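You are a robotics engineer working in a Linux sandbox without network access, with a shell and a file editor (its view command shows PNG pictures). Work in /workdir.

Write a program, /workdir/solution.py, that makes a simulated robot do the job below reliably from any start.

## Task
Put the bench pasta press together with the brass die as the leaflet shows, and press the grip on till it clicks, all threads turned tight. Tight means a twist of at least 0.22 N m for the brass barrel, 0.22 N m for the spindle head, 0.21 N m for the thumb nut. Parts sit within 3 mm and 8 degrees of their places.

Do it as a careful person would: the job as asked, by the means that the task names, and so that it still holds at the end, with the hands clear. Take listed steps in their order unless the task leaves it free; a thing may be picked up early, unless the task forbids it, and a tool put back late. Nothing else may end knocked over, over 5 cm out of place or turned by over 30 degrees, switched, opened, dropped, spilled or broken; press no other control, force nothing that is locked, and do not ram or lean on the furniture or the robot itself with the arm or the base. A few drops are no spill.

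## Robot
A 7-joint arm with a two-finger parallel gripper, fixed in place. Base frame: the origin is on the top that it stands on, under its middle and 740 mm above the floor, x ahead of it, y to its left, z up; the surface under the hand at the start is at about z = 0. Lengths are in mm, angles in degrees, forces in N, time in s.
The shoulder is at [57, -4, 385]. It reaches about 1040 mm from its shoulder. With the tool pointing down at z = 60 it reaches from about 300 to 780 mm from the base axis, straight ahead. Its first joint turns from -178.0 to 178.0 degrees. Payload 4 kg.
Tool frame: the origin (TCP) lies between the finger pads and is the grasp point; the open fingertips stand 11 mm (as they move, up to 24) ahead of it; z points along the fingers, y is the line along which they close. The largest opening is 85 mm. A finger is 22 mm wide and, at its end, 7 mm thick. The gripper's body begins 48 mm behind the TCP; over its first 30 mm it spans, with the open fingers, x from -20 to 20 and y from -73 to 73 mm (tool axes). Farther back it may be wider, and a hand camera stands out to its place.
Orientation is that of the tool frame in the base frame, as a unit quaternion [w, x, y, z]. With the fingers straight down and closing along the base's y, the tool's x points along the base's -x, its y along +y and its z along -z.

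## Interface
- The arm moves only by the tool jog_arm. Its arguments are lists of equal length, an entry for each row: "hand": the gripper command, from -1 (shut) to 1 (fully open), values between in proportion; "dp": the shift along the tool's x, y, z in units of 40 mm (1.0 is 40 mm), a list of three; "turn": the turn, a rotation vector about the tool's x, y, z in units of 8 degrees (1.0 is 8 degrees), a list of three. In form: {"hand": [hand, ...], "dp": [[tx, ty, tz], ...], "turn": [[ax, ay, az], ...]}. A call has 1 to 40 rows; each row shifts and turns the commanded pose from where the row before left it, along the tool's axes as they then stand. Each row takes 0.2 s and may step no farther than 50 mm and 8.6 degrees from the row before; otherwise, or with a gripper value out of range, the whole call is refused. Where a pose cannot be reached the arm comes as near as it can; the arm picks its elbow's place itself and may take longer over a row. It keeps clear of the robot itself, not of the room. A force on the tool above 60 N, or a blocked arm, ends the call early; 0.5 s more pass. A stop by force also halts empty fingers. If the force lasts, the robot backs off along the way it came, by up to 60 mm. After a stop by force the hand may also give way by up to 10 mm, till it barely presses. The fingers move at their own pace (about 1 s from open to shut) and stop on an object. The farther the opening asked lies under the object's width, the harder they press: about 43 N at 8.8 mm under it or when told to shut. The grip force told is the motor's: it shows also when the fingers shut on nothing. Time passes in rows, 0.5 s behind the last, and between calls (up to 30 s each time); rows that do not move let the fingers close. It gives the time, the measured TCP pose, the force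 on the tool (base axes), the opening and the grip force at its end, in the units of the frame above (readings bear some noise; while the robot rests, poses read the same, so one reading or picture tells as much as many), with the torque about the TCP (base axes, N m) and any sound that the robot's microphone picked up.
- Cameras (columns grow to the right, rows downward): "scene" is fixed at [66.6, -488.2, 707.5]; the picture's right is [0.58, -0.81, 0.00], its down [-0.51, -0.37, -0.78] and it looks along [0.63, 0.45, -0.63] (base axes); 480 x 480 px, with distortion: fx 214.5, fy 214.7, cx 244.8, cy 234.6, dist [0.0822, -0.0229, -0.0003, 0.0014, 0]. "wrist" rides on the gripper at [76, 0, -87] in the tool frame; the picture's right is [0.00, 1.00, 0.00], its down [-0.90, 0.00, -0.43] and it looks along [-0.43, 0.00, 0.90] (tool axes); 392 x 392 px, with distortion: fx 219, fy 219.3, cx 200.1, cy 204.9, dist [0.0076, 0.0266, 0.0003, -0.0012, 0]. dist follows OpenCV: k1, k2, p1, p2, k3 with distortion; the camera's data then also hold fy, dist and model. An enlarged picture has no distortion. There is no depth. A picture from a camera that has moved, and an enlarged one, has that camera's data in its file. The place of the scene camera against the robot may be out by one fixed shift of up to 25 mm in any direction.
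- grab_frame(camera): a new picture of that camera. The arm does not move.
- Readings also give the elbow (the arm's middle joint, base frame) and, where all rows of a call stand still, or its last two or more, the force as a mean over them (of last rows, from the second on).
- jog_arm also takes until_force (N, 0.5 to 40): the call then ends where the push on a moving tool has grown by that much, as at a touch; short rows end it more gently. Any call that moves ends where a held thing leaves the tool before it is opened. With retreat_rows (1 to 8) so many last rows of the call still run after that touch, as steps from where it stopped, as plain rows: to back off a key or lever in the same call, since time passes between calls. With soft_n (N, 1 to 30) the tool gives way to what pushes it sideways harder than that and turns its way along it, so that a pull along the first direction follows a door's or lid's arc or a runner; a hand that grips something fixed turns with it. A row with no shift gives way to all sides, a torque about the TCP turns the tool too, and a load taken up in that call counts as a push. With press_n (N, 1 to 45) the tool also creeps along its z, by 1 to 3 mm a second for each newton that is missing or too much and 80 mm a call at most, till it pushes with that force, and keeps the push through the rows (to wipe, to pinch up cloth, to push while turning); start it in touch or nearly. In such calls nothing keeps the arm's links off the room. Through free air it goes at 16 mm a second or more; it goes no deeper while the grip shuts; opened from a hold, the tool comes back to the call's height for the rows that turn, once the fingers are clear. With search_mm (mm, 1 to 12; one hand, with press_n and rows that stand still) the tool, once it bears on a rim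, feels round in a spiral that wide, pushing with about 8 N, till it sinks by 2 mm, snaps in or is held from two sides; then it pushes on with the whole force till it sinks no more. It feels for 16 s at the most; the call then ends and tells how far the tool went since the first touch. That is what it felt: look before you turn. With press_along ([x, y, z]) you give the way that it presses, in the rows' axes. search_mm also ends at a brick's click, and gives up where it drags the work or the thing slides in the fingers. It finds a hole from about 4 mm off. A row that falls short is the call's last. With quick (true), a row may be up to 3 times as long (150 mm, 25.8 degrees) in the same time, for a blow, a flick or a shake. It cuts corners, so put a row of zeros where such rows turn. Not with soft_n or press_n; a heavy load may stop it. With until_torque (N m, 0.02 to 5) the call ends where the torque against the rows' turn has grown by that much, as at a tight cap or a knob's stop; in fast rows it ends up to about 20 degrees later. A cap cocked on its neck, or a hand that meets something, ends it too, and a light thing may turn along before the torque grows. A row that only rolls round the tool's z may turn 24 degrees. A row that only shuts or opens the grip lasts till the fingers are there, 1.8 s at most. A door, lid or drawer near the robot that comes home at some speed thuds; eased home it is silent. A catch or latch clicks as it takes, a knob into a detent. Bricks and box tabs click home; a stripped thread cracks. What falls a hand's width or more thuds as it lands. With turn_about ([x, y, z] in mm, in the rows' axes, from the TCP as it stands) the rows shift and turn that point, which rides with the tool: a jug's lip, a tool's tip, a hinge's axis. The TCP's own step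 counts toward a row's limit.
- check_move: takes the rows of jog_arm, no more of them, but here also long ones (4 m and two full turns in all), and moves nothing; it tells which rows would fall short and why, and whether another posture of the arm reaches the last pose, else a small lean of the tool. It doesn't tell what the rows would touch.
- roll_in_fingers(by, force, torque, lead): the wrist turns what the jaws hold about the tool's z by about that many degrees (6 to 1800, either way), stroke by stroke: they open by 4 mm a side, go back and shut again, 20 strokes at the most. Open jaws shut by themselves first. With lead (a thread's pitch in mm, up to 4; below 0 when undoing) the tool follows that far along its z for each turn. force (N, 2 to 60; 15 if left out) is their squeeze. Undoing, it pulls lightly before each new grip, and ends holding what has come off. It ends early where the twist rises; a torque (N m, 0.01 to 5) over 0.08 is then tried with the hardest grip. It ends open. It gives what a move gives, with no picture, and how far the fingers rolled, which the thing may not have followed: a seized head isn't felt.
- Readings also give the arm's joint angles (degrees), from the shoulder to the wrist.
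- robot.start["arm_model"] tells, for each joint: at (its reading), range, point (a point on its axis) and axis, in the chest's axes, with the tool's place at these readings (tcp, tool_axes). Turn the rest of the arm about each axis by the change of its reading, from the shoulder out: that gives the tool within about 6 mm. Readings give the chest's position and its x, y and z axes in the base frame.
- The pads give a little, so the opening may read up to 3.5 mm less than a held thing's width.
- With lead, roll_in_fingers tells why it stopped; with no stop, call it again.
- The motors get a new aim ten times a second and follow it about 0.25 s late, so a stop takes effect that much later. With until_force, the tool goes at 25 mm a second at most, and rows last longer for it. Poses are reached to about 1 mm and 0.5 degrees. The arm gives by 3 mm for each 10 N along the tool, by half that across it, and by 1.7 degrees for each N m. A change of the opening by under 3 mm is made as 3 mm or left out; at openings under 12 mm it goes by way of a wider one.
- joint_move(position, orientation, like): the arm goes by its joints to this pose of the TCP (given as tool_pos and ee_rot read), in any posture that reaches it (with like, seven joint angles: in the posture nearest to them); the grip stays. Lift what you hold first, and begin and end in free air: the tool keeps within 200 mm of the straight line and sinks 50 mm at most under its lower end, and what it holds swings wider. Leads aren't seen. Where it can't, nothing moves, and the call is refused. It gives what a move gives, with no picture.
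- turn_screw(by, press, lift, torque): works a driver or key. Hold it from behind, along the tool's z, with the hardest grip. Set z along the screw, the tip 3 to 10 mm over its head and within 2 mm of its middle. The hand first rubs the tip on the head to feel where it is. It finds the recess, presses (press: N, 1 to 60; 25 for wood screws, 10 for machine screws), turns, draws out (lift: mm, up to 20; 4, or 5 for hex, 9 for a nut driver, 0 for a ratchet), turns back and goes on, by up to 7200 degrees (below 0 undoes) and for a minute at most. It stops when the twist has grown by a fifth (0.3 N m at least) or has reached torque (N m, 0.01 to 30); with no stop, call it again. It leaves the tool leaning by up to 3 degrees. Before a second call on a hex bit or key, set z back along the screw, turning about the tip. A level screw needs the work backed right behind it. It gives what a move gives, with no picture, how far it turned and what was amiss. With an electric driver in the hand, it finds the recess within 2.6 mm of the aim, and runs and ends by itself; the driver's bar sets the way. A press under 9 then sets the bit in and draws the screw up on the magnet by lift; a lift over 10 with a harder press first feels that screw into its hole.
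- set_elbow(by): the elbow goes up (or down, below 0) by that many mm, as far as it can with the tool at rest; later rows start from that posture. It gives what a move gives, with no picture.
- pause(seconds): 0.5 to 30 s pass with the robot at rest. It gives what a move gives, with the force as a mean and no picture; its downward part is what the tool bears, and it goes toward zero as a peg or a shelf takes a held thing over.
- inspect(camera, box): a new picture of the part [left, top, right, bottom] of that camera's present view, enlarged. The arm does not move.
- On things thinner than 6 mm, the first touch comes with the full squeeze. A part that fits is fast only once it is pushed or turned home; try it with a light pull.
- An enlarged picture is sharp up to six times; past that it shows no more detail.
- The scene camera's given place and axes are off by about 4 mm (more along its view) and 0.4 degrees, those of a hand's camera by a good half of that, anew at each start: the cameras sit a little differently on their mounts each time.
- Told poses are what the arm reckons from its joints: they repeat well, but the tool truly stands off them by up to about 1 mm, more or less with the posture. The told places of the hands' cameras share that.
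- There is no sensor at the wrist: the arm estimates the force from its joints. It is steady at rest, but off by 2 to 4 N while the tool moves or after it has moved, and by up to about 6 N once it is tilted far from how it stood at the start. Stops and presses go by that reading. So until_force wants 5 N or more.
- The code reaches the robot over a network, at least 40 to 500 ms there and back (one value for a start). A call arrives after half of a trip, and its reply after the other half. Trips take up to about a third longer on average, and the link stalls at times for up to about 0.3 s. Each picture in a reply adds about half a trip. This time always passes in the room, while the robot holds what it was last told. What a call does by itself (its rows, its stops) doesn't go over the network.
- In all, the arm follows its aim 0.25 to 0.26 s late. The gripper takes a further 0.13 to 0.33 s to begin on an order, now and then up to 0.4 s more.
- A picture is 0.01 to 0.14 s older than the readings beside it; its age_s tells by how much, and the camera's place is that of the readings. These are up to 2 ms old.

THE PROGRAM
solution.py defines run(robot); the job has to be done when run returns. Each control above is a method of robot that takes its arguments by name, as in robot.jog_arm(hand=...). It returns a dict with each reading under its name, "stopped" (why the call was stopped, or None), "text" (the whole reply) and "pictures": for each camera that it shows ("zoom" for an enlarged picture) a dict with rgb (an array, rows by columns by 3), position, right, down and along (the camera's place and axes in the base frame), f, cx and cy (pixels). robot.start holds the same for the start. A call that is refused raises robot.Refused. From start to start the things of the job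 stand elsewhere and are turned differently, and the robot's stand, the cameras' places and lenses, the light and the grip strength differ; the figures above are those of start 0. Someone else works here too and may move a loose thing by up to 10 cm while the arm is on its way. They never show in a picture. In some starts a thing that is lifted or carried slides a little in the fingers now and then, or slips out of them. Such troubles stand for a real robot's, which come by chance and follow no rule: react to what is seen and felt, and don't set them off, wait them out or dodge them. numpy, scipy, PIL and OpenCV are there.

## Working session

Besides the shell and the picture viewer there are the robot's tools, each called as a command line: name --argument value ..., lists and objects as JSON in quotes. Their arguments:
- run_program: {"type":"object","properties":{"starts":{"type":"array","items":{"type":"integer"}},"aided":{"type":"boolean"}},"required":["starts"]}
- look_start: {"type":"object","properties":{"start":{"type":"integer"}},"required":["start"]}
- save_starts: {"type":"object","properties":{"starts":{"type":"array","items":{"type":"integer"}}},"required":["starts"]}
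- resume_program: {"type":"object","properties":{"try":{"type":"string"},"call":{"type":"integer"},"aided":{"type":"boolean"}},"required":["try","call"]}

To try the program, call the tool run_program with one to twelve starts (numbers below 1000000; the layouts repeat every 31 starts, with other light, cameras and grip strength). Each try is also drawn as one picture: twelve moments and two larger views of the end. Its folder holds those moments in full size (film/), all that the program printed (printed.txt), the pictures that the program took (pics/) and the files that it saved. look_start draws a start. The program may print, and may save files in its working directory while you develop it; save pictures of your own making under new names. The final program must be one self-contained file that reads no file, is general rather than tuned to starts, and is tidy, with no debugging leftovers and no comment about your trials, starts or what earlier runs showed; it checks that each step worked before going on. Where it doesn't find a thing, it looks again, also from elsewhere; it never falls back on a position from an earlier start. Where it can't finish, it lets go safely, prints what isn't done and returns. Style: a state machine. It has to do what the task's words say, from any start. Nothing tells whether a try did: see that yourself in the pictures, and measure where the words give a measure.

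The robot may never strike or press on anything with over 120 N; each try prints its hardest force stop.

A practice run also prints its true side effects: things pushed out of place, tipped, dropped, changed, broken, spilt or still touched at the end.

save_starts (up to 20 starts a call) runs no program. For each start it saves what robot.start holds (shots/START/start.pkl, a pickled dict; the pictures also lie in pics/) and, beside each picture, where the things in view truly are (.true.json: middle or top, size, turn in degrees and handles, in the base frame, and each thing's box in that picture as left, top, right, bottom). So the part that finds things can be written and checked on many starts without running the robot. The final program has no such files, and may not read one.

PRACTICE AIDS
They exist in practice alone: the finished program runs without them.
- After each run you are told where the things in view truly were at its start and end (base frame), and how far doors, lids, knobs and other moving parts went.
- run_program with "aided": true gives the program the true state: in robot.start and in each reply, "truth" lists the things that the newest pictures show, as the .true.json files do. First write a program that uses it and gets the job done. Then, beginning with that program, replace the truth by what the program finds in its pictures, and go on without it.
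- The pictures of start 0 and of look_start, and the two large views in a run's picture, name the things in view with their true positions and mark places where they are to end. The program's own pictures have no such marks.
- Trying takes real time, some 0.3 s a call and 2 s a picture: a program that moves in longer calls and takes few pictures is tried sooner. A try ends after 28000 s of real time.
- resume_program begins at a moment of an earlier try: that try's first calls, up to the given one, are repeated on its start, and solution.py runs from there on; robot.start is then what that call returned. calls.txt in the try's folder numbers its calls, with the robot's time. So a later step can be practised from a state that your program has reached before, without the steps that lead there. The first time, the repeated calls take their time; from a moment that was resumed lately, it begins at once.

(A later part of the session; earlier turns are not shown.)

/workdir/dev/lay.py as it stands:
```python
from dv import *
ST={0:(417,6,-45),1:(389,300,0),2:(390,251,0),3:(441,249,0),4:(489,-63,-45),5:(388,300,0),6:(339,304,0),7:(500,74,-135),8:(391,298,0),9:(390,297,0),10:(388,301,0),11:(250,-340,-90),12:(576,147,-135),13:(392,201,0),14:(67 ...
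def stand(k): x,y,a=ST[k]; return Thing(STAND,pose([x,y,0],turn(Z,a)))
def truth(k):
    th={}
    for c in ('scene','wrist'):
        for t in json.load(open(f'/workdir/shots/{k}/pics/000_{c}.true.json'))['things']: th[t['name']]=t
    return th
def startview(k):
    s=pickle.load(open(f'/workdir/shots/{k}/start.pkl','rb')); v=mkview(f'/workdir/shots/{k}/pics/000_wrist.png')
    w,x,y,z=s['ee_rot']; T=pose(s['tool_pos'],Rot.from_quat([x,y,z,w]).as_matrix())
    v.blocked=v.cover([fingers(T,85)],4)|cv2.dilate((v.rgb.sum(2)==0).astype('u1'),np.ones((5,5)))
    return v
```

```bash
cd /workdir; cat src/50_arm.py src/55_debug.py src/65_bench.py
```

```text
# ---------------------------------------------------------------- the arm itself

import time  #D
np.set_printoptions(precision=1,suppress=True,linewidth=250)  #D
def log(*a):  #D
    with open('log.txt','a') as f: print(*a,file=f)  #D
KNOWN=('text','t','tool_pos','ee_rot','wrist_force','torque','opening','grip_force','joint angles','elbow',"joints allow a turn about the tool's z of",'chest position','chest axes','truth','pictures','mean force')  #D
COUNT=[0,0]  #D
SEEN=[]  #D
class Setback(Exception):
    """A step did not go as planned."""


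class Refusal(Setback):
    """The robot would not take an order."""


class Arm:
    """Moves the robot, and takes pictures with the hand's camera."""

    ROW_TIME = 0.2

    def __init__(self, robot):
        self.robot = robot
        self.reading = robot.start
        self.model = Kinematics(robot.start)
        self.asked_opening = WIDEST
        self.aim = self.tool
        self.lens = robot.start["pictures"]["wrist"]
        self.told_mount = inverse(self.tool) @ self.camera_of(self.lens)
        self.mount_error = np.eye(4)
        self.heard = ""

    @staticmethod
    def camera_of(picture):
        axes = np.column_stack([picture["right"], picture["down"], picture["along"]])
        return pose(picture["position"], Rot.from_matrix(axes).as_matrix())

    @property
    def tool(self):
        w, x, y, z = self.reading["ee_rot"]
        return pose(self.reading["tool_pos"], Rot.from_quat([x, y, z, w]).as_matrix())

    @property
    def joints(self):
        return np.array(self.reading["joint angles"])

    @property
    def opening(self):
        return self.reading["opening"]

    @property
    def force(self):
        return np.array(self.reading["wrist_force"])

    @property
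    def mount(self):
        """The camera's pose in the tool frame."""
        return self.told_mount @ self.mount_error

    def call(self, control, **arguments):
        """Runs one of the robot's controls; gives the reason why it was stopped, if it was."""
        try:
            self.reading = getattr(self.robot, control)(**arguments)
        except self.robot.Refused as refusal:
            log('REFUSED',COUNT[0],control,refusal,np.round(self.joints).astype(int).tolist(),np.round(arguments.get('like',[])).astype(int).tolist(),np.round(arguments.get('position',[])),self.reading['tool_pos'])  #D
            raise Refusal(f"{control} was refused: {refusal}") from refusal
        COUNT[0]+=1; log('>>',COUNT[0],control,{k:v for k,v in arguments.items() if k not in('hand','dp','turn','like','position','orientation','press_along')},len(arguments.get('dp',[])),self.reading['t'],self.reading['tool_pos'],self.reading['wrist_force'],self.reading['torque'][2],self.reading['opening'],np.round(self.joints).astype(int).tolist(),{k:str(v)[:110] for k,v in self.reading.items() if k not in KNOWN and v is not None and not k.startswith('stopped in')})  #D
        self.heard += str(self.reading.get("heard") or "")
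        return self.reading["stopped"] or next((line for line in self.reading if line.startswith("out of reach")), None)

    def jog(self, steps, **options):
        """Runs rows, each given as a shift in mm and a rotation vector in degrees along the tool's axes."""
        steps = np.reshape(steps, (-1, 6))
        hand = float(np.clip(2 * self.asked_opening / WIDEST - 1, -1, 1))
        for first in range(0, len(steps), 40):
            rows = steps[first:first + 40]
            stopped = self.call("jog_arm", hand=[hand] * len(rows), dp=(rows[:, :3] / 40).tolist(),
                                turn=(rows[:, 3:] / 8).tolist(), **options)
            if stopped or "press_n" in options:
                self.aim = self.tool
            else:
                for row in rows:
                    self.aim = self.aim @ twist(row)
            if stopped:
                return stopped
        return None

    def glide(self, goal, speed=100.0, **options):
        """Goes to a tool pose in a straight line."""
        change = inverse(self.aim) @ goal
        swing = Rot.from_matrix(change[:3, :3]).as_rotvec(degrees=True)
        far, wide = gap(self.aim, goal)
        count = max(1, math.ceil(far / (speed * self.ROW_TIME)), math.ceil(wide / 6))
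        steps = [np.append(change[:3, 3] @ Rot.from_rotvec(swing * k / count, degrees=True).as_matrix(), swing) / count
                 for k in range(count)]
        return self.jog(steps, **options)

    def set_opening(self, opening):
        self.asked_opening = float(np.clip(opening, 0, WIDEST))
        self.jog(np.zeros((3, 6)))

    def swing(self, q):
        """Goes by the joints to a posture; tells whether the robot found a way."""
        goal = self.model.tools(q[None])[0]
        x, y, z, w = Rot.from_matrix(goal[:3, :3]).as_quat().tolist()
        try:
            stopped = self.call("joint_move", position=goal[:3, 3].tolist(), orientation=[w, x, y, z], like=q.tolist())
        except Refusal:
            return False
        self.aim = self.tool if stopped else goal
        if stopped:
            raise Setback(f"the arm was stopped on its way: {stopped}")
        return True

    def trail(self, q):
        """Leads the tool by rows along the way that a joint move to the posture q would give it."""
        path = np.linspace(self.joints, q, 100)
        tools, steps, at, last = self.model.tools(path), [], self.aim, 0
        for k in range(1, len(path)):
            ahead = min(k + 1, len(path) - 1)
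            far, wide = gap(at, tools[ahead])
            if k == ahead or far > 38 or wide > 7.5 or np.abs(path[ahead] - path[last]).max() > 9:
                change = inverse(at) @ tools[k]
                steps.append(np.append(change[:3, 3], Rot.from_matrix(change[:3, :3]).as_rotvec(degrees=True)))
                at, last = tools[k], k
        stopped = self.jog(steps)
        if stopped:
            raise Setback(f"the arm was stopped on its way: {stopped}")

    def advance(self, q, halvings=2):
        """Goes to a posture; where the robot finds no way it does so by halves, and in the end by rows."""
        if self.swing(q):
            return
        if halvings:
            self.advance((self.joints + q) / 2, halvings - 1)
            self.advance(q, halvings - 1)
        else:
            self.trail(q)
            if np.abs(self.joints - q).max() > 8:
                self.swing(q)

    def follow(self, stops):
        """Passes through postures, in legs that keep the tool near a straight line; tells whether the arm kept to them."""
        start = self.joints
        for stop in stops:
            for legs in range(1, 9):
                path = self.model.forward(np.linspace(start, stop, 8 * legs + 1))[0]
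                pieces = [path[8 * k:8 * k + 9] for k in range(legs)]
                if all(np.linalg.norm(p - np.linspace(p[0], p[-1], 9), axis=1).max() < 120
                       and p[:, 2].min() > min(p[0, 2], p[-1, 2]) - 25 for p in pieces):
                    break
            for q in np.linspace(start, stop, legs + 1)[1:]:
                self.advance(q)
                if np.abs(self.joints - q).max() > 25:
                    return False
            start = stop
        return True

    def rewind(self, tool, posture):
        """Turns the hand round its own axis to a pose, and brings the arm back to a posture like the given one."""
        legs = math.ceil(np.abs(self.joints - posture)[:6].max() / 13 + 0.01)
        q = np.linspace(self.joints, posture, legs + 1)[1:]
        axes = [axes_from(tool[:3, 2], R[:, 0]) for R in self.model.forward(q)[1][:-1]] + [tool[:3, :3]]
        for via, R in zip(self.model.polish(q, tool[:3, 3], np.array(axes))[0], axes):
            if not self.swing(via):
                self.glide(pose(tool[:3, 3], R))

    def stroke(self, angle, **options):
        """Turns what lies between the jaws and lets go of it; gives the reason why it ended early, if it did."""
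        stopped = self.call("roll_in_fingers", by=angle, force=25, **options)
        self.aim, self.asked_opening = self.tool, self.opening
        return stopped

    def picture(self, point=None, radius=None):
        """A view from the hand's camera: all that it sees, or enlarged round a point."""
        size = np.array(self.lens["rgb"].shape[1::-1])
        middle, half = size / 2, size.min() / 2 - 1
        if point is not None:
            local = carry(inverse(self.tool @ self.mount), point)
            scale = self.lens["f"] / max(local[2], 30)
            half = np.clip(radius * scale, size.min() / 12, half)
            middle = np.clip([self.lens["cx"], self.lens["cy"]] + scale * local[:2], half, size - 1 - half)
        box = [int(round(v)) for v in (*(middle - half), *(middle + half))]
        reply = self.robot.inspect(camera="wrist", box=box)
        shot = reply["pictures"]["zoom"]
        view = View(shot["rgb"], shot["f"], (shot["cx"] - 0.5, shot["cy"] - 0.5), self.camera_of(shot) @ self.mount_error)
        view.blocked = view.cover([fingers(self.tool, self.opening)], border=round(2 + shot["f"] / 150))
        COUNT[0]+=1; COUNT[1]+=1; view.n=COUNT[0]; view.tool=self.tool; view.opening=self.opening; view.truth={t['name']:t for t in reply.get('truth',[])}; SEEN.append(view); del SEEN[:-8]  #D
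        return view


import pickle, os  #D
def note(tag,view,things,result,*more):  #D
    log(tag,view.n,things[-1].shape.name,'score',round(result.score,2),'len',round(result.length),*more)  #D
    os.makedirs('dbg',exist_ok=True)  #D
    im=np.ascontiguousarray((255*(view.rgb[...,::-1]/255.)**.8).astype('u1')); im[view.blocked>0]//=2  #D
    _,px,_=view.trace(things,5/view.scale(things[-1].middle))  #D
    for p in px: cv2.circle(im,tuple(np.round(p*8).astype(int).tolist()),5,(0,255,0),-1,cv2.LINE_AA,3)  #D
    cv2.putText(im,f'{view.n} {tag} {result.score:.2f}',(3,14),0,.5,(0,255,255),1); cv2.imwrite(f'dbg/{view.n:03d}_{tag}.jpg',im)  #D
    pickle.dump(dict(png=cv2.imencode('.png',view.rgb)[1],focal=view.focal,centre=view.centre,camera=view.camera,blocked=np.packbits(view.blocked),tool=view.tool,opening=view.opening,things=[(t.shape.name,t.pose) for t in things],world=[(t.shape.name,t.pose) for t in JOB[0].bench.things()],held=JOB[0].held and (JOB[0].held.shape.name,JOB[0].held.pose,JOB[0].held_width)),open(f'dbg/{view.n:03d}_{tag}.pkl','wb'))  #D
JOB=[]  #D
def checkpoint(job,state):  #D
    JOB[:]=[job]; os.makedirs('dbg',exist_ok=True); T=lambda d:{k.name:v.pose for k,v in d.items()}; b=job.bench; a=job.arm  #D
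    pickle.dump(dict(state=state.name,fixtures=T(b.fixtures),mounted=T(b.mounted),loose=T(b.loose),upset=[s.name for s in b.upset],secured=[s.name for s in job.secured],held=job.held and (job.held.shape.name,job.held.pose),job={k:getattr(job,k) for k in ('held_width','calibrated','checked','shunned','last_seen','setbacks')},arm={k:getattr(a,k) for k in ('asked_opening','aim','mount_error','heard')},joints=a.joints,start={k:v for k,v in a.robot.start.items() if k!='pictures'}|{'pictures':{'wrist':a.lens}} if COUNT[0]==0 else None),open(f'dbg/{COUNT[0]:03d}_ck_{state.name}.pkl','wb'))  #D
# ---------------------------------------------------------------- the steps of the leaflet, and what is on the bench

@dataclass
class Thread:
    """The hold for turning a part, the thread's pitch, and the twist to stop at."""

    hold: Hold
    lead: float
    torque: float


@dataclass
class Step:
    """The heights of a part's underside as it begins to go on, as it is let go, and at home."""

    shape: Shape
    entry: float
    rest: float
    home: float
    thread: Thread = None

    @property
    def slides_home(self):
        return self.rest - self.home > 10


STEPS = [
    Step(DIE, 100, 95.5, 94),
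    Step(BARREL, 112, 96, 90, Thread(hold_at(Z * 80, 54.8, 12), 2, 0.42)),
    Step(PISTON, 186, 158, 112),
    Step(HEAD, 186, 179.3, 173.4, Thread(hold_at(Z * 31, 39, 6), 2, 0.42)),
    Step(CRANK, 267, 244.3, 244.3),
    Step(NUT, 267, 259.6, 254.3, Thread(hold_at(Z * 15, 27.6, 6), 1, 0.33)),
    Step(GRIP, 272.3, 256.3, 254.3)]
STEP_OF = {step.shape: step for step in STEPS}


class Bench:
    """What is known of the things on the bench."""

    def __init__(self):
        self.fixtures = {ROBOT_MOUNT: Thing(ROBOT_MOUNT, np.eye(4))}
        self.mounted = {}
        self.loose = {}
        self.upset = set()

    @property
    def stand(self):
        return self.fixtures[STAND]

    @property
    def stack(self):
        return [self.stand, *self.mounted.values()]

    def set_stand(self, stand):
        self.fixtures.update({STAND: stand, WALLS: Thing(WALLS, stand.pose)})

    def things(self, without=None):
        everything = [*self.fixtures.values(), *self.mounted.values(), *self.loose.values()]
        return [thing for thing in everything if thing.shape is not without]

    def hiders(self, *without):
        """The things that may stand between the camera and some others."""
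        return [thing for thing in self.things(WALLS) if thing.shape not in without]

    def standing(self):
        """The tall things that stay where they are."""
        return self.hiders(REST, *self.loose)

    def on_table(self, point):
        x, y, _ = carry(inverse(self.stand.pose), point)
        return -570 < x < 610 and -400 < y < 400

    def note(self, thing):
        """Takes down where a loose thing is; whatever was thought to be there has gone."""
        self.loose = {shape: other for shape, other in self.loose.items() if np.linalg.norm(other.middle - thing.middle) > 20}
        self.loose[thing.shape] = thing

    def seats(self, shape, height):
        """The poses that a part can have at a height over its place, in sets, the best set first."""
        place = carry(self.mounted[CRANK].pose, X * CRANK_THROW) if shape is GRIP else self.stand.place
        place = place * [1, 1, 0] + Z * height
        if shape is not CRANK:
            return [np.array([pose(place, turn(Z, yaw)) for yaw in range(0, 360, 15)])]
        shown = bearing(self.stand.pose[:3, 0])
        nearest = shown + wrap(bearing(self.mounted[HEAD].pose[:3, 0]) - shown, 90)
        return [np.array([pose(place, turn(Z, nearest + yaw)) for yaw in yaws]) for yaws in ((0,), (90, 180, 270))]

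    def parking(self, part):
        """The poses in which a part could be left on a free piece of the table, in sets, the handiest lie first."""
        grid = carry(self.stand.pose, np.array([(x, y, 0.0) for x in range(-400, 401, 30) for y in range(-310, 141, 30)]))
        room = clearance(grid[:, None] + Z * [[10], [90]], 0.0, self.things(part.shape), 150.0)
        awkward = np.abs(np.linalg.norm(grid, axis=1) - 520) / 3 + np.linalg.norm(grid - part.middle, axis=1) / 15
        spot = grid[np.argmax(room - awkward)]
        sets = []
        for tilt, roll, _ in sorted(LIES[part.shape], key=lambda lie: abs(lie[0]) + abs(lie[1])):
            spins = range(0, 360, 15) if tilt % 180 and part.shape is not CRANK else [0]
            lies = [resting(part.shape, tilt, roll) @ pose(axes=turn(Z, spin)) for spin in spins]
            sets.append(np.array([pose(spot, turn(Z, yaw)) @ lie for yaw in range(0, 360, 15) for lie in lies]))
        return sets
```

```bash
cd /workdir; cat src/60_plan.py; cat dev/off.py; cat tmp/pl.py
```

```text
# ---------------------------------------------------------------- planning grasps

STAND_OFF = 55.0
LIFT = 30.0
DOWN = axes_from(-Z, -X)


@dataclass(eq=False)
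class Hold:
    """The tool's pose in a part's frame, with the width between the pads."""

    tool: np.ndarray
    width: float
    cost: float = 0.0

    def spun(self, angle):
        return Hold(pose(axes=turn(Z, angle)) @ self.tool, self.width, self.cost)

    def depths(self, points):
        """How far inside the outline of the pads some points of the part lie."""
        x, _, z = carry(inverse(self.tool), points).T
        behind = fingertip(self.width) - z
        return np.min([PAD_WIDTH / 2 - np.abs(x), behind, PAD_LENGTH - behind], axis=0)


def hold_at(point, width, bite, pitch=0.0):
    """The hold with a point `bite` behind the fingertips, the tool leaning by `pitch` from the part's axis."""
    axes = turn(Y, pitch) @ DOWN
    return Hold(pose(point - axes[:, 2] * (fingertip(width) - bite), axes), width)


def clear_of_part(shape, holds):
    """Those of some holds of one width in which the hand touches the part with the pads alone."""
    if not holds:
        return []
    part, width = [Thing(shape, pose(Z * 1000))], holds[0].width
    tools = part[0].pose @ np.array([hold.tool for hold in holds])
    free = hand_room(tools, width + 4, part) > 1
    for back in (0, 15, 30):
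        free &= hand_room(tools @ pose(-Z * back), min(width + 12, WIDEST), part) > 3
    return [hold for hold, ok in zip(holds, free) if ok]


def round_holds(shape, seats, balance):
    """The sound holds on a round part; a seat is a stretch (low, high, width) that the pads can bear on."""
    holds = []
    for low, high, width in seats:
        line = np.arange(low + 0.5, high)[:, None] * Z
        for pitch in range(-130, 131, 10):
            for bite in (2, 5, 8, 12, 17):
                found = []
                for height in np.linspace(low + 2, high - 2, max(4, int(high - low) // 4)):
                    hold = hold_at(Z * height, width, bite, pitch)
                    depths = hold.depths(line)
                    contact = line[depths > 0.5, 2]
                    if len(contact) >= 7 and depths.max() >= 4:
                        hold.cost = 12 / len(contact) + 3 / depths.max() + abs(contact.mean() - balance) / 60
                        found.append(hold)
                found = clear_of_part(shape, found)
                if found:
                    holds += dict.fromkeys([min(found, key=lambda hold: hold.cost), found[len(found) // 2], found[-1]])
    return holds


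def crank_holds():
    """The sound holds across the crank's width; near its hole they bear a push best."""
    flank = np.array([(x, 0, z) for x in range(-15, 100, 2) for z in (1, 3, 5, 7, 9)], float)
    holds = []
    for x in (18, 30, 44, 60):
        for pitch in range(-180, 180, 15):
            for bite in (2, 4, 7):
                hold = hold_at(np.array([x, 0, 5]), 24, bite, pitch)
                area = 4 * np.count_nonzero(hold.depths(flank) >= 0)
                for side, doubt in ((0, 0), (180, 0.3)):
                    holds.append(Hold(hold.tool @ pose(axes=turn(Z, side)), 24, 100 / area + x / 50 + doubt))
    return clear_of_part(CRANK, holds)


# For each round part: the stretches that the pads can bear on, and the height of its centre of weight.
SEATS = {
    DIE: ([(6, 17.5, 53)], 10), BARREL: ([(28, 96, 54.8)], 38), PISTON: ([(20, 42, 18), (2, 19, 47)], 25),
    HEAD: ([(17.5, 37.6, 39), (0, 16, 64.8)], 24), NUT: ([(7, 19, 27.6)], 12), GRIP: ([(30, 50, 26.5)], 30)}


@cache
def holds_on(shape):
    """The holds in which a part can be mounted."""
    return crank_holds() if shape is CRANK else round_holds(shape, *SEATS[shape])


@cache
def carrying_holds_on(shape):
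    """The holds in which a part can be moved on the table; the crank can also be taken by its pin."""
    if shape is not CRANK:
        return holds_on(shape)
    on_pin = [Hold(pose(X * CRANK_THROW) @ hold_at(Z * 20, 8, 6, pitch).spun(side).tool, 8, 3 + abs(heading(side)[0]))
              for pitch in (0, -20, 20, -40, 40) for side in range(0, 360, 30)]
    return holds_on(CRANK) + clear_of_part(CRANK, on_pin)


@dataclass
class Reach:
    """A way to take hold of a thing or to let go of it."""

    tool: np.ndarray
    posture: np.ndarray
    opening: float
    cost: float


@dataclass
class Transfer:
    """How a part is taken so that it can be set down again."""

    hold: Hold
    take: Reach
    cost: float


def lean_cost(tools):
    """Nothing for a tool that points down, one for a level one."""
    return (1 + tools[..., 2, 2]) ** 2


def level_jaws(tools, slope):
    return np.abs(tools[..., 2, 1]) < slope


class Planner:
    """Chooses grasps and set-downs that the arm can reach among the things about."""

    def __init__(self, model, things):
        self.model, self.things = model, things

    def reaches(self, tools, width, start):
        """For each tool pose the best Reach from a posture, or None; the hand must be able to back out and to rise."""
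        result = [None] * len(tools)
        live = np.flatnonzero(hand_room(tools, width, []) > 3.5)
        room, opening = np.full(len(live), -np.inf), np.zeros(len(live))
        for wide in np.minimum(width + np.array([22, 11]), WIDEST):
            tight = np.flatnonzero(room < 6)
            at = tools[live[tight]]
            ways = [at, at @ pose(-Z * STAND_OFF / 2), at @ pose(-Z * STAND_OFF), pose(Z * LIFT) @ at]
            free = np.min([hand_room(way, wide, self.things, table=False) for way in ways], axis=0)
            better = (hand_room(at, wide, []) > 3.5) & (free > room[tight] + 1)
            room[tight[better]], opening[tight[better]] = free[better], wide
        live, opening, room = live[room > 2], opening[room > 2], room[room > 2]
        q, index = self.model.postures(tools[live])
        if not len(q):
            return result
        at = tools[live][index]
        strain = self.model.strain(q)
        for way in (at @ pose(-Z * STAND_OFF), pose(Z * LIFT) @ at):
            moved, good = self.model.polish(q, way[:, :3, 3], way[:, :3, :3], 3)
            good &= self.model.margin(moved).min(1) > 4
            strain = np.where(good, np.maximum(strain, self.model.strain(moved)), np.inf)
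        strain[(arm_room(self.model, q, self.things) < 15) | (self_room(self.model, q) < 30)] = np.inf
        cost = strain + 1.5 * np.maximum(1 - room[index] / 14, 0) ** 2 + 0.3 * (opening[index] < width + 15)
        cost += np.abs(q - start).max(1) / 300
        for k in np.argsort(-cost):
            if np.isfinite(cost[k]):
                result[live[index[k]]] = Reach(at[k], q[k], opening[index[k]], cost[k] + lean_cost(at[k]))
        return result

    def take(self, thing, hold, start, shunned):
        """The best way to take a thing with a hold, turned round the thing's axis if it is round; or None."""
        spins = [hold] if thing.shape is CRANK else [hold.spun(angle) for angle in range(0, 360, 15)]
        tools = thing.pose @ np.array([spun.tool for spun in spins])
        usable = np.flatnonzero(level_jaws(tools, 0.45) & (tools[:, 2, 2] < -0.1))
        found = [(spins[k], reach) for k, reach in zip(usable, self.reaches(tools[usable], hold.width, start)) if reach]
        for _, reach in found:
            alike = [np.linalg.norm(reach.tool[:3, 3] - tool[:3, 3]) < 12 and abs(reach.tool[:3, 1] @ tool[:3, 1]) > 0.9
                     for tool in shunned]
            reach.cost += hold.cost + 3 * reach.tool[2, 1] ** 2 + 2 * sum(alike)
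        return min(found, key=lambda entry: entry[1].cost, default=None)

    def set_down(self, hold, goals, start):
        """The best Reach that leaves a held part at one of some poses, or None."""
        tools = goals @ hold.tool
        reaches = self.reaches(tools[level_jaws(tools, 0.2)], hold.width, start)
        return min(filter(None, reaches), key=lambda reach: reach.cost, default=None)

    def transfer(self, thing, holds, goals, start, shunned):
        """The cheapest Transfer found that takes a thing to one of some poses, or None."""
        spins = np.array([pose(axes=turn(Z, angle)) for angle in range(0, 1 if thing.shape is CRANK else 360, 15)])

        def least_lean(poses, hold):
            tools = (poses @ hold.tool).reshape(-1, 4, 4)
            tools = tools[level_jaws(tools, 0.45)]
            tools = tools[np.argsort(lean_cost(tools), kind="stable")[:24:3]]
            free = hand_room(tools, min(hold.width + 11, WIDEST), self.things) > 2
            return lean_cost(tools[free]).min(initial=np.inf)

        bounds = [hold.cost + least_lean(thing.pose @ spins, hold) + least_lean(goals, hold) for hold in holds]
        best = None
        for k in np.argsort(bounds):
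            if bounds[k] >= (best.cost - 0.7 if best else np.inf):
                break
            taken = self.take(thing, holds[k], start, shunned)
            leave = taken and self.set_down(taken[0], goals, taken[1].posture)
            if leave and (best is None or taken[1].cost + leave.cost < best.cost):
                best = Transfer(*taken, taken[1].cost + leave.cost)
        return best


def viewpoints(point, distance, slant):
    """Tool poses whose camera sees a point clear of the fingers, with how far each is from the distance and slant asked."""
    tools, misses = [], []
    for side in range(0, 360, 30):
        for lean in (-50, -38, -25, -12, 0, 12, 25, 38, 50):
            for aside in (2, 13, 24):
                for far in (distance, distance + 70, distance + 160):
                    axes = turn(Z, side) @ turn(Y, aside - lean) @ DOWN
                    eye = point + far * turn(Z, side) @ turn(Y, -lean) @ Z
                    tools.append(pose(eye - axes @ CAMERA_PLACE, axes))
                    misses.append(abs(abs(lean) - slant) / 12 + (far - distance) / 80 + abs(aside - 13) / 60)
    return np.array(tools), np.array(misses)


import sys,glob,pickle,time; sys.path[:0]=['/workdir','/workdir/dev']
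import lib
from lib import *
lib.log=lambda *a:None
np.set_printoptions(precision=1,suppress=True,linewidth=200)
SH={s.name:s for s in vars(lib).values() if isinstance(s,Shape)}
def dbg(run): return (glob.glob(f'/workdir/data/b*/{run}/dbg')+glob.glob(f'/workdir/runs/{run}/dbg'))[0]
class Fake:
    Refused=RuntimeError
    def __init__(s,start): s.start=start
def ck(run,n,state='*'):
    d=dbg(run); first=pickle.load(open(d+'/000_ck_FIND_STAND.pkl','rb')); c=pickle.load(open(glob.glob(f'{d}/{n:03d}_ck_{state}.pkl')[0],'rb'))
    j=Job(Fake(first['start'])); a=j.arm; b=j.bench
    for k in ('fixtures','mounted','loose'): setattr(b,k,{SH[s]:Thing(SH[s],p) for s,p in c[k].items()})
    b.upset={SH[s] for s in c['upset']}; j.secured={SH[s] for s in c['secured']}
    j.held=c['held'] and Thing(SH[c['held'][0]],c['held'][1])
    for k,v in c['job'].items(): setattr(j,k,v)
    for k,v in c['arm'].items(): setattr(a,k,v)
    setq(j,c['joints'],a.asked_opening if not j.held else j.held_width); return j
def setq(j,q,opening=None):
    a=j.arm; T=j.model.tools(np.array([q],float))[0]; x,y,z,w=Rot.from_matrix(T[:3,:3]).as_quat()
    a.reading=dict(a.reading); a.reading.update({'joint angles':list(q),'tool_pos':list(T[:3,3]),'ee_rot':[w,x,y,z]}); a.aim=T
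    if opening is not None: a.reading['opening']=opening
def shot(f):
    d=pickle.load(open(f,'rb')); rgb=cv2.imdecode(d['png'],1); v=View(rgb,d['focal'],d['centre'],d['camera']); v.blocked=np.unpackbits(d['blocked'])[:rgb.shape[0]*rgb.shape[1]].reshape(rgb.shape[:2]).copy()
    v.tool=d['tool']; v.opening=d['opening']; d['view']=v
    for k in ('things','world'): d[k]=[Thing(SH[s],p) for s,p in d[k]]
    if d['held']: d['width']=d['held'][2]; d['held']=Thing(SH[d['held'][0]],d['held'][1])
    return d
def draw(v,things,s=1,sp=5,text=None,hiders=()):
    im=(255*(v.rgb[...,::-1]/255.)**.8).astype('u1'); im[v.blocked>0]//=2
    im=cv2.resize(im,None,fx=s,fy=s,interpolation=cv2.INTER_CUBIC)
    if things:
        _,px,_=v.trace(things,sp/v.scale(things[-1].middle),hiders)
        for p in ((px+.5)*s-.5): cv2.circle(im,tuple(np.round(p*8).astype(int).tolist()),6,(0,255,0),-1,cv2.LINE_AA,3)
    if text: cv2.putText(im,text,(3,14),0,.45,(0,255,255),1)
    return im
def sheet(ims,cols,f='/workdir/tmp/m.png'):
    ims=list(ims); ims+=[ims[0]*0]*(-len(ims)%cols); cv2.imwrite(f,np.vstack([np.hstack(ims[k:k+cols]) for k in range(0,len(ims),cols)]))
import sys; sys.path[:0]=['/workdir/dev']
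from lay import *
W=pickle.load(open('/workdir/data/worlds.pkl','rb'))
SH={s.name:s for s in (STAND,LEAFLET,DIE,SPARE_DIE,BARREL,PISTON,HEAD,CRANK,NUT,GRIP,REST)}
for k in list(W)[int(sys.argv[1])::2]:
    m=Kinematics(pickle.load(open(f'/workdir/shots/{k}/start.pkl','rb'))); b=Bench(); w={SH[n]:Thing(SH[n],p) for n,p in W[k].items()}
    b.set_stand(w.pop(STAND)); b.fixtures.update({s:w.pop(s) for s in (LEAFLET,REST) if s in w}); b.loose=w; out=[]; t0=time.time()
    for st in STEPS:
        sh=st.shape; t=b.loose[sh]
        if sh is not CRANK and abs(t.axis[2])<.9: t.pose[:3,:3]=axes_from(t.axis,Z)
        q=m.postures(pose(unit(t.middle*[1,1,0])*500+Z*220,axes_from(-Z,t.middle)))[0]; q=q[np.argmin(m.strain(q))]
        P=Planner(m,b.things(sh)); tag=''
        tr=P.transfer(t,holds_on(sh),b.seats(sh,st.rest)[0],q,())
        if not tr: tag='P'; tr=P.transfer(t,carrying_holds_on(sh),b.parking(t)[0],q,())
        out.append(tag+'%s/%d/%d'%(round(tr.cost,1),angle_between(tr.take.tool[:3,2],-Z),angle_between(tr.hold.tool[:3,2],-Z)) if tr else 'NONE')
        del b.loose[sh]; b.mounted[sh]=Thing(sh,b.seats(sh,st.home)[0][0]); b.mounted[sh].pose[:3,:3]=b.stand.pose[:3,:3]
    print(k,*out,round(time.time()-t0),flush=True)
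```

```bash
cd /workdir; cat src/35_find.py; cat src/30_fit.py
```

```text
# ---------------------------------------------------------------- finding things on the table

def resting(shape, tilt=0.0, roll=0.0, lift=0.0):
    """A shape lying on the table with its middle over the origin, tipped towards x."""
    axes = turn(Y, tilt) @ turn(X, roll)
    middle = axes @ shape.middle
    return pose((-middle[0], -middle[1], lift - (shape.corners @ axes[2]).min()), axes)


def against_table(view):
    """Each pixel's colour as the logarithm of its ratio to the bare table round it."""
    colour = np.log(cv2.GaussianBlur(view.rgb.astype(np.float32), (0, 0), 0.7) + 8)
    tint = colour - colour.mean(2, keepdims=True)
    wooden = (view.blocked == 0) & (tint[..., 0] > tint[..., 1]) & (tint[..., 1] > tint[..., 2])
    if wooden.sum() < 100:
        return np.zeros_like(colour)
    ratio = colour - np.median(colour[wooden], axis=0)
    shrink = max(1.0, view.focal / view.eye[2] * 8)
    for limit in (2.5, 1.5):
        bare = (unlikeness(ratio) < limit) & (view.blocked == 0)
        sums = np.dstack([colour, np.ones(bare.shape, np.float32)]) * bare[..., None]
        sums = cv2.resize(sums, None, fx=1 / shrink, fy=1 / shrink, interpolation=cv2.INTER_AREA)
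        sums = cv2.GaussianBlur(sums, (0, 0), 3) + 0.05 * cv2.GaussianBlur(sums, (0, 0), 12) + 1e-3 * sums.mean((0, 1))
        ratio = colour - cv2.resize(sums[..., :3] / (sums[..., 3:] + 1e-9), bare.shape[::-1])
    return ratio


def unlikeness(ratio):
    """Over one where a colour is more than the table's grain or a shadow."""
    light = ratio.mean(-1)
    tint = np.linalg.norm(ratio - light[..., None], axis=-1)
    return np.hypot(tint / 0.07, light / np.where(light > 0, 0.16, 0.26))


# Ranges of brightness, of green over red and of blue over green, all against the table.
COLOURS = {
    "red": [((-9, 9), (-9, -0.15), (0.05, 9))],
    "blue": [((-9, 9), (0.42, 9), (0.3, 9))],
    "brass": [((-9, 9), (-0.3, 0.3), (-9, -0.19)), ((0.7, 9), (0, 0.42), (-9, 0.3))],
    "white": [((0.4, 9), (0.06, 0.42), (0.02, 0.45))],
    "paper": [((0.25, 9), (0.03, 0.42), (0, 0.45))],
    "steel": [((-9, 9), (0.08, 0.42), (0.05, 0.45))],
    "black": [((-9, 0.3), (0.08, 0.42), (0.05, 0.45))],
    "beech": [((0.14, 0.75), (-0.15, 0.1), (-0.28, 0.02))],
    "walnut": [((-9, -0.1), (-0.2, 0.12), (-0.1, 0.2))]}


def colour_masks(view):
    """For each of the colours, the pixels that have it."""
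    ratio = against_table(view)
    measures = ratio.mean(2), ratio[..., 1] - ratio[..., 0], ratio[..., 2] - ratio[..., 1]
    within = lambda box: np.all([(low < m) & (m < high) for m, (low, high) in zip(measures, box)], axis=0)
    return {name: np.any([within(box) for box in boxes], axis=0) & (view.blocked == 0) for name, boxes in COLOURS.items()}


def spots(view, strength, size, height, least):
    """The places on a level where a map has its blobs of about some size, the strongest first."""
    sigma = size * view.focal / (view.eye[2] - height) / 2
    smooth = cv2.GaussianBlur(strength.astype(np.float32), (0, 0), sigma)
    blobs = smooth - 0.8 * cv2.GaussianBlur(smooth, (0, 0), 4 * sigma)
    window = np.ones((2 * math.ceil(1.5 * sigma) + 1,) * 2, np.uint8)
    rows, columns = np.nonzero((blobs >= cv2.dilate(blobs, window)) & (blobs > least))
    order = np.argsort(-blobs[rows, columns])
    return view.on_level(np.column_stack([columns, rows])[order], height)


class Scan:
    """A view made ready for trying many outlines at many places."""

    BINS = 12

    def __init__(self, view, point, grain):
        """`grain` is the size that a pixel is to have at the point, in mm."""
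        factor = min(1.0, 1 / (grain * view.scale(point)))
        size = tuple(round(factor * n) for n in view.rgb.shape[1::-1])
        factor = size[0] / view.rgb.shape[1]
        shrink = lambda picture: cv2.resize(picture, size, interpolation=cv2.INTER_AREA)
        self.view = View(shrink(view.rgb), view.focal * factor, (view.centre + 0.5) * factor - 0.5, view.camera)
        self.grain = 1 / self.view.scale(point)
        self.margin = max(size)
        unseen = shrink(view.blocked.astype(np.float32)) > 0
        dx, dy = self.view.slopes(1.0)
        maps = []
        for nx, ny, _ in (heading(180 * k / self.BINS) for k in range(self.BINS)):
            across, along = np.linalg.norm(dx * nx + dy * ny, axis=2), np.linalg.norm(dx * ny - dy * nx, axis=2)
            clear = np.maximum(across - 2 * along - 1.5, 0)
            maps.append(cv2.GaussianBlur(cv2.dilate(clear / (clear + 3), np.ones((3, 3))), (0, 0), 1.0))
        self.colours = {name: shrink(mask.astype(np.float32)) for name, mask in colour_masks(view).items()}
        maps += self.colours.values()
        maps = np.where(unseen, 0.3, maps).astype(np.float32)
        self.maps = np.pad(maps, [(0, 0)] + [(self.margin, self.margin)] * 2, constant_values=0.3)

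    def _sums(self, layers, pixels, shifts):
        _, height, width = self.maps.shape
        cells = np.round(pixels).astype(int) + self.margin
        index = (layers * height + cells[:, 1]) * width + cells[:, 0]
        return self.maps.take(index[:, None] + shifts @ [1, width], mode="clip").mean(0)

    def slide(self, thing, span):
        """Slides a thing over the table by up to `span`; gives how well it fits at the best place, and that thing."""
        view = self.view
        points, tangents = outline([thing], view.eye, 4 * self.grain)
        pixels = view.project(points)
        along = view.project(points + 0.1 * tangents) - pixels
        bins = np.round(np.arctan2(along[:, 0], -along[:, 1]) / np.pi * self.BINS).astype(int) % self.BINS
        inside = view.cover([thing])
        if inside.sum() < 20:
            return 0.0, thing
        round_it = cv2.dilate(inside, np.ones((11, 11))) - cv2.dilate(inside, np.ones((5, 5)))
        steps = np.arange(-math.ceil(span / self.grain / 2), math.ceil(span / self.grain / 2) + 1) * 2
        shifts = np.stack(np.meshgrid(steps, steps), -1).reshape(-1, 2)
        score = self._sums(bins, pixels, shifts)
        for mask, weight in ((inside, 0.5), (round_it, -0.3)):
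            cells = np.argwhere(mask)[:, ::-1]
            score += weight * self._sums(self.BINS + list(COLOURS).index(thing.shape.colour), cells[::len(cells) // 60 + 1], shifts)
        best = np.argmax(score)
        found = view.on_level(view.project(thing.middle) + shifts[best], thing.middle[2])
        return float(score[best]), thing.moved(pose(found - thing.middle))

    def area(self, colour, point, radius):
        """How many square mm near a point have a colour."""
        disc = np.zeros(self.view.blocked.shape, np.float32)
        cv2.circle(disc, self.view.project(point).astype(int).tolist(), int(radius / self.grain), 1, -1)
        return (disc * self.colours[colour]).sum() * self.grain ** 2

    def best(self, shape, rest, point, span, yaws, keep=2):
        """The best few ways, well apart in their turn, that a shape could rest near a point."""
        point = self.view.on_level(self.view.project(point), carry(rest, shape.middle)[2]) * [1, 1, 0]
        tried = [(*self.slide(Thing(shape, pose(point, turn(Z, yaw)) @ rest), span), yaw) for yaw in yaws]
        kept = []
        for score, thing, yaw in sorted(tried, key=lambda entry: -entry[0]):
            if len(kept) < keep and all(abs(wrap(yaw - other)) > 45 for _, _, other in kept):
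                kept.append((score, thing, yaw))
        return [entry[:2] for entry in kept]


# The ways that each part can lie, as (tilt, roll, number of turns to try); the usual way comes first.
LIES = {
    DIE: [(0, 0, 1), (180, 0, 1), (90, 0, 24)],
    SPARE_DIE: [(0, 0, 1)],
    BARREL: [(96.9, 0, 36), (0, 0, 1), (180, 0, 1)],
    PISTON: [(0, 0, 1), (90, 0, 24), (123, 0, 24)],
    HEAD: [(111.1, 0, 36), (0, 0, 1)],
    CRANK: [(0, 0, 36), (0, 90, 36), (0, -90, 36), (-10, 180, 36)],
    NUT: [(0, 0, 1), (180, 0, 1), (90, 0, 18), (45, 0, 18)],
    GRIP: [(86, 0, 24), (0, 0, 1), (180, 0, 1)]}


def settle(thing, views, reach, hiders=()):
    """Fits a thing that lies on the table; gives it at its measured pose, and the Fit.

    A crank with its pin up may also lie on its rest or lean on it, and either way round.
    """
    starts = [(thing, [5, 5, 0, 0, 0, 6], 0.0)]
    if thing.shape is CRANK and thing.axis[2] > 0.8:
        starts, pixel = [], views[0].project(thing.middle)
        for yaw in bearing(thing.pose[:3, 0]) + np.array([0, 180]):
            for tilt, lift, give in ((0, 0, 0), (0, 12, 0), (18, 0, 1), (-18, 0, 1)):
                lie = pose(axes=turn(Z, yaw)) @ resting(CRANK, tilt, 0, lift)
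                point = views[0].on_level(pixel, carry(lie, CRANK.middle)[2]) * [1, 1, 0]
                starts.append((Thing(CRANK, pose(point) @ lie), [5, 5, give, 2 * give, 2 * give, 6], 0.03 * give + lift / 1000))
    tries = []
    for start, slack, doubt in starts:
        result = fit([start], views, pose(start.middle), slack, reach, hiders)
        tries.append((result.score - doubt, start.moved(result.motion), result))
    return max(tries, key=lambda entry: entry[0])[1:]


def refine(thing, views, hiders):
    """Fits a thing in views from several sides, where it may also lean on something; gives it, and the Fit."""
    shifts = (0, -7, 7) if thing.shape is CRANK else (0,)
    thing, result = max((settle(thing.moved(pose(thing.pose[:3, 0] * shift)), views, 4, hiders) for shift in shifts),
                        key=lambda entry: entry[1].score)
    starts = [thing]
    if thing.shape is CRANK:
        starts += [thing.moved(about(thing.middle, turn(heading(side), 12) @ turn(thing.axis, flip)))
                   for side in range(0, 360, 90) for flip in (0, 180)]
    tries = [(fit([start], views, pose(start.middle), [4, 4, 4, 5, 5, 5], 5, hiders), start) for start in starts]
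    free_fit, start = max(tries, key=lambda entry: entry[0].score)
    free = start.moved(free_fit.motion)
    if free_fit.score < result.score + 0.04 or (abs(free.middle[2] - thing.middle[2]) < 3 and angle_between(free.axis, thing.axis) < 4):
        return thing, result
    return free.moved(pose(Z * max(0, -carry(free.pose, free.shape.corners)[:, 2].min()))), free_fit


def recognise(view, point, shapes, upset=()):
    """The thing that lies near a point, with its Fit, or None. Shapes in `upset` may lie in any way."""
    scan, guesses = Scan(view, point, 1.0), []
    for shape in shapes:
        if scan.area(shape.colour, point, 45) > 3 * shape.radius:
            for tilt, roll, turns in LIES[shape][:None if shape in upset else 1]:
                guesses += scan.best(shape, resting(shape, tilt, roll), point, 36, np.arange(turns) * 360 / turns)
    guesses.sort(key=lambda entry: -entry[0])
    found = []
    for likeness, guess in guesses[:5]:
        if likeness > max(0.55, guesses[0][0] - 0.35):
            thing, result = settle(guess, [view], 3)
            needed = 0.8 if thing.shape in (BARREL, HEAD) else 0.94
            if result.score + 0.35 * likeness > needed and view.share_shown(thing) > 0.35:
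                found.append((thing, result))
    return max(found, key=lambda entry: entry[1].evidence, default=None)


def recognise_rest(view, point, hiders):
    """The crank's rest if it is within 90 mm of a point, or None; it is too like the table to make a spot."""
    tries = [settle(guess, [view], 3, hiders)
             for _, guess in Scan(view, point, 1.3).best(REST, resting(REST), point, 90, range(0, 180, 10), 3)]
    rest, result = max(tries, key=lambda entry: entry[1].evidence)
    log('rest?', [(np.round(t.place[:2]).tolist(), round(r.score, 2), round(r.length)) for t, r in tries])  #D
    return rest if (result.score - 0.35) * result.length > 55 else None


def likely_parts(view, known):
    """The places in a view that could be parts other than the known ones."""
    colours = colour_masks(view)
    marks = np.any([colours[shape.colour] for shape in LIES], axis=0)
    return spots(view, marks & (view.cover(known, 3) == 0), 26, 15, 0.08)


def likely_stands(view):
    """The places in a view that could be the red stand."""
    return spots(view, colour_masks(view)["red"], 70, 50, 0.08)[:3]


def recognise_stand(view, point):
    """The stand if it is near a point, or None."""
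    scan = Scan(view, point, 2.2)
    (_, stand), = scan.best(STAND, resting(STAND), point, 50, range(0, 360, 10), 1)
    likeness, stand = scan.slide(stand, 10)
    result = fit([stand], [view], pose(stand.middle), [8, 8, 0, 0, 0, 8], 5)
    return stand.moved(result.motion) if likeness > 0.6 and result.score > 0.5 else None


def recognise_leaflet(views, stand):
    """The leaflet that is propped up behind the stand."""
    view = max(views, key=lambda view: view.camera[:3, 2] @ stand.pose[:3, 1])
    point = carry(stand.pose, 255 * Y + 133 * Z)
    scan, yaws = Scan(view, point, 4), bearing(stand.pose[:3, 0]) + np.arange(-28, 29, 4)
    for span in (170, 50):
        (_, leaflet), = scan.best(LEAFLET, resting(LEAFLET, 0, -LEAFLET_LEAN), point, span, yaws, 1)
        point = leaflet.middle
    return leaflet.moved(fit([leaflet], views, pose(point), [20, 20, 0, 0, 0, 5], 12, [stand]).motion)


def measure_between_pads(part, view, pads, hiders):
    """Fits a held part, which may have slid or swivelled between the pads; gives it, and the Fit.

    The less of the part shows, the more it is trusted to be where it was.
    """
    def attempt(slide, swivel, give):
        start = part.moved(about(pads[:3, 3], turn(pads[:3, 1], swivel)) @ pose(part.axis * slide))
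        result = fit([start], [view], pads, [give, min(give, 0.7), give, 1, min(2 * give, 4), min(give, 1.5)], max(give, 1), hiders)
        seen = start.moved(result.motion)
        far, wide = gap(pads, seen.pose @ inverse(part.pose) @ pads)
        shown = min(1.0, result.length / (8 * part.shape.radius))
        return (result.score - 0.4) * shown - 0.015 * far - 0.04 * math.log1p(wide / 4), seen, result

    tries = [attempt(0, swivel, give) for swivel, give in ((0, 0.3), (0, 2), (0, 5), (-12, 3), (12, 3))]
    for swivels in ((0, -14, 14, -28, 28), (-42, 42, -56, 56, -70, 70, -84, 84)):
        if max(tries, key=lambda entry: entry[0])[2].score < 0.55:
            tries += [attempt(slide, swivel, 4) for slide in (0, -9, 9, -18, 18) for swivel in swivels]
    measure_between_pads.tries=[round(t[2].score,2) for t in tries[:5]],len(tries)  #D
    return max(tries, key=lambda entry: entry[0])[1:]


def measure_mounted(part, views, hiders):
    """Fits a part on the press, where it may also sit high or askew; gives it, and the Fit."""
    starts = [(part, 1, 0.0)]
    if len(views) > 1:
        starts += [(part.moved(pose(Z * rise)), 4, 0.08) for rise in (8, 18, 32, 48)]
        starts += [(part.moved(pose(Z * 10) @ about(part.place, turn(heading(side), 14))), 4, 0.08) for side in range(0, 360, 90)]
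    if part.shape is CRANK:
        starts.append((part.moved(about(part.place, turn(part.pose[:3, 1], 7))), 1, 0.0))
    tries = []
    for start, give, doubt in starts:
        result = fit([start], views, start.pose, [give, give, 2 + give, 2 * give, 2 * give, 3], 1.5 + give, hiders)
        tries.append((result.score - doubt, start.moved(result.motion), result))
    return max(tries, key=lambda entry: entry[0])[1:]


# ---------------------------------------------------------------- measuring in pictures

class View:
    """A picture without distortion, with its camera's pose and what blocks its sight."""

    def __init__(self, rgb, focal, centre, camera):
        self.rgb, self.focal, self.centre, self.camera = rgb, focal, np.array(centre, float), camera
        self.lab = cv2.cvtColor(rgb.astype(np.float32) / 255, cv2.COLOR_RGB2Lab) * np.float32([1, 1.5, 1.5])
        self.blocked = np.zeros(rgb.shape[:2], np.uint8)
        self._slopes = {}

    @property
    def eye(self):
        return self.camera[:3, 3]

    def project(self, points):
        local = carry(inverse(self.camera), points)
        return self.centre + self.focal * local[..., :2] / np.maximum(local[..., 2:], 1.0)

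    def on_level(self, pixels, height):
        """Where the rays through some pixels meet a level plane."""
        flat = (np.asarray(pixels, float) - self.centre) / self.focal
        rays = flat @ self.camera[:3, :2].T + self.camera[:3, 2]
        return self.eye + rays * (height - self.eye[2]) / np.minimum(rays[..., 2:], -0.05)

    def scale(self, point):
        """Pixels per mm at a point."""
        return self.focal / max((point - self.eye) @ self.camera[:3, 2], 1.0)

    def cover(self, things, border=0):
        """The mask of the pixels that some things cover."""
        mask = np.zeros(self.rgb.shape[:2], np.uint8)
        for thing in things:
            for hull in (carry(thing.pose, hull) for hull in thing.shape.hulls):
                if ((hull - self.eye) @ self.camera[:3, 2]).max() > 1:
                    pixels = np.clip(self.project(hull), -2e4, 2e4)
                    cv2.fillConvexPoly(mask, cv2.convexHull(np.round(pixels).astype(np.int32)), 1)
        return cv2.dilate(mask, np.ones((2 * border + 1,) * 2, np.uint8))

    def shows(self, pixels, mask=0):
        """Which of some pixels lie in the picture, with nothing in their way and outside a mask."""
        limit = np.array(self.blocked.shape[::-1]) - 3
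        cells = np.clip(np.round(pixels), 0, limit).astype(int)
        return np.all((pixels > 2) & (pixels < limit), axis=1) & ((self.blocked | mask)[cells[:, 1], cells[:, 0]] == 0)

    def share_shown(self, thing):
        return self.shows(self.project(carry(thing.pose, thing.shape.corners))).mean()

    def slopes(self, blur):
        """The colour gradients along x and y, in units of the picture's usual gradient."""
        if blur not in self._slopes:
            smooth = cv2.GaussianBlur(self.lab, (0, 0), blur)
            dx, dy = cv2.Scharr(smooth, -1, 1, 0) / 32, cv2.Scharr(smooth, -1, 0, 1) / 32
            usual = np.percentile(np.sqrt((dx ** 2 + dy ** 2).sum(2)), 40) + 0.05
            self._slopes[blur] = dx / usual, dy / usual
        return self._slopes[blur]

    def trace(self, things, spacing, hiders=()):
        """The things' visible edge points, their pixels and their normals in the picture."""
        points, tangents = outline(things, self.eye, spacing, hiders)
        pixels = self.project(points)
        along = unit(self.project(points + 0.1 * tangents) - pixels)
        shown = self.shows(pixels)
        return points[shown], pixels[shown], (along[:, ::-1] * [1, -1])[shown]

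    def edges_across(self, pixels, normals, reach, blur):
        """Offsets and strengths (0 to 1) of the edges that cross each pixel's normal."""
        offsets = np.arange(-reach - 1, reach + 2, dtype=float)
        at = (pixels[:, None] + offsets[:, None] * normals[:, None]).astype(np.float32)
        dx, dy = (cv2.remap(d, at, None, cv2.INTER_CUBIC) for d in self.slopes(blur))
        nx, ny = normals.T[..., None, None]
        across, along = np.linalg.norm(dx * nx + dy * ny, axis=2), np.linalg.norm(dx * ny - dy * nx, axis=2)
        left, mid, right = across[:, :-2], across[:, 1:-1], across[:, 2:]
        peak = (mid > left) & (mid >= right)
        clear = np.maximum(mid - 1.5 * along[:, 1:-1] - 1, 0)
        shift = 0.5 * (right - left) / np.maximum(2 * mid - left - right, 1e-6)
        return offsets[1:-1] + peak * shift, peak * clear / (clear + 2)


def edge_rows(view, things, frame, hiders, width):
    """For one view: how each edge point moves with the things and with the camera, and the edges near it, in mm."""
    scale = view.scale(frame[:3, 3])
    spacing = max(5 / scale, 0.7 * width)
    points, pixels, normals = view.trace(things, spacing, hiders)
    if not len(points):
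        return None
    local = carry(inverse(view.camera), points)
    pull = np.column_stack([normals, -(normals * local[:, :2]).sum(1) / local[:, 2]])
    pull *= view.focal / local[:, 2:] / scale
    in_frame = pull @ view.camera[:3, :3].T @ frame[:3, :3]
    rows = np.hstack([in_frame, np.radians(np.cross(carry(inverse(frame), points), in_frame)),
                      -pull, -np.radians(np.cross(local, pull))])
    width_px = max(width * scale, 0.8)
    blur = 1.0 if width_px < 4 else 2.0
    offsets, strengths = view.edges_across(pixels, normals, math.ceil(3 * width_px), blur)
    return rows, offsets / scale, strengths, width_px / scale, spacing * len(rows)


@dataclass
class Fit:
    """The motion that lays things on their edges, the camera's own correction, and the share found of the edges' length."""

    motion: np.ndarray
    camera: np.ndarray
    score: float = 0.0
    length: float = 0.0

    @property
    def evidence(self):
        return (self.score - 0.4) * self.length


def fit(things, views, frame, slack, reach, hiders=(), camera_slack=(0, 0)):
    """Moves things as one body till their edges lie on those of the views.

    `slack` gives the likely shifts and turns along the axes of `frame`; `reach` how far off the edges may be.
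    """
    give = np.maximum(np.concatenate([slack, np.repeat(camera_slack, 3)]), 1e-4)
    stiffness = np.diag(1 / give ** 2)
    finest = max(0.2, 0.8 / max(view.scale(frame[:3, 3]) for view in views))
    rounds = max(1, math.ceil(math.log(max(reach / finest, 1), 1.7)))
    result, total = Fit(np.eye(4), np.eye(4)), np.zeros(12)
    for width in [*np.geomspace(max(reach, finest), finest, rounds + 1), finest]:
        moved, pivot = [thing.moved(result.motion) for thing in things], result.motion @ frame
        data = [edge_rows(view, moved, pivot, hiders, width) for view in views]
        data = [d for d in data if d is not None]
        if sum(len(d[0]) for d in data) < 12:
            return Fit(np.eye(4), np.eye(4))
        step = np.zeros(12)
        for _ in range(6):
            A, b, found = stiffness.copy(), -stiffness @ total, []
            for rows, offsets, strengths, sigma, _ in data:
                weights = strengths * np.exp(-0.5 * ((offsets - (rows @ step)[:, None]) / sigma) ** 2)
                found.append(np.minimum(weights.max(1) * 3, 1))
                weights /= (weights.sum(1, keepdims=True) + 0.15) * len(rows) / 100 * max(sigma, 0.3) ** 2
                A += rows.T @ (rows * weights.sum(1, keepdims=True))
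                b += rows.T @ (weights * offsets).sum(1)
            step = np.linalg.solve(A, b)
        total += step
        result = Fit(pivot @ twist(step[:6]) @ inverse(frame), result.camera @ twist(step[6:]),
                     float(np.concatenate(found).mean()), sum(d[4] for d in data))
        for view in views:
            view.camera = view.camera @ twist(step[6:])
    return result
```

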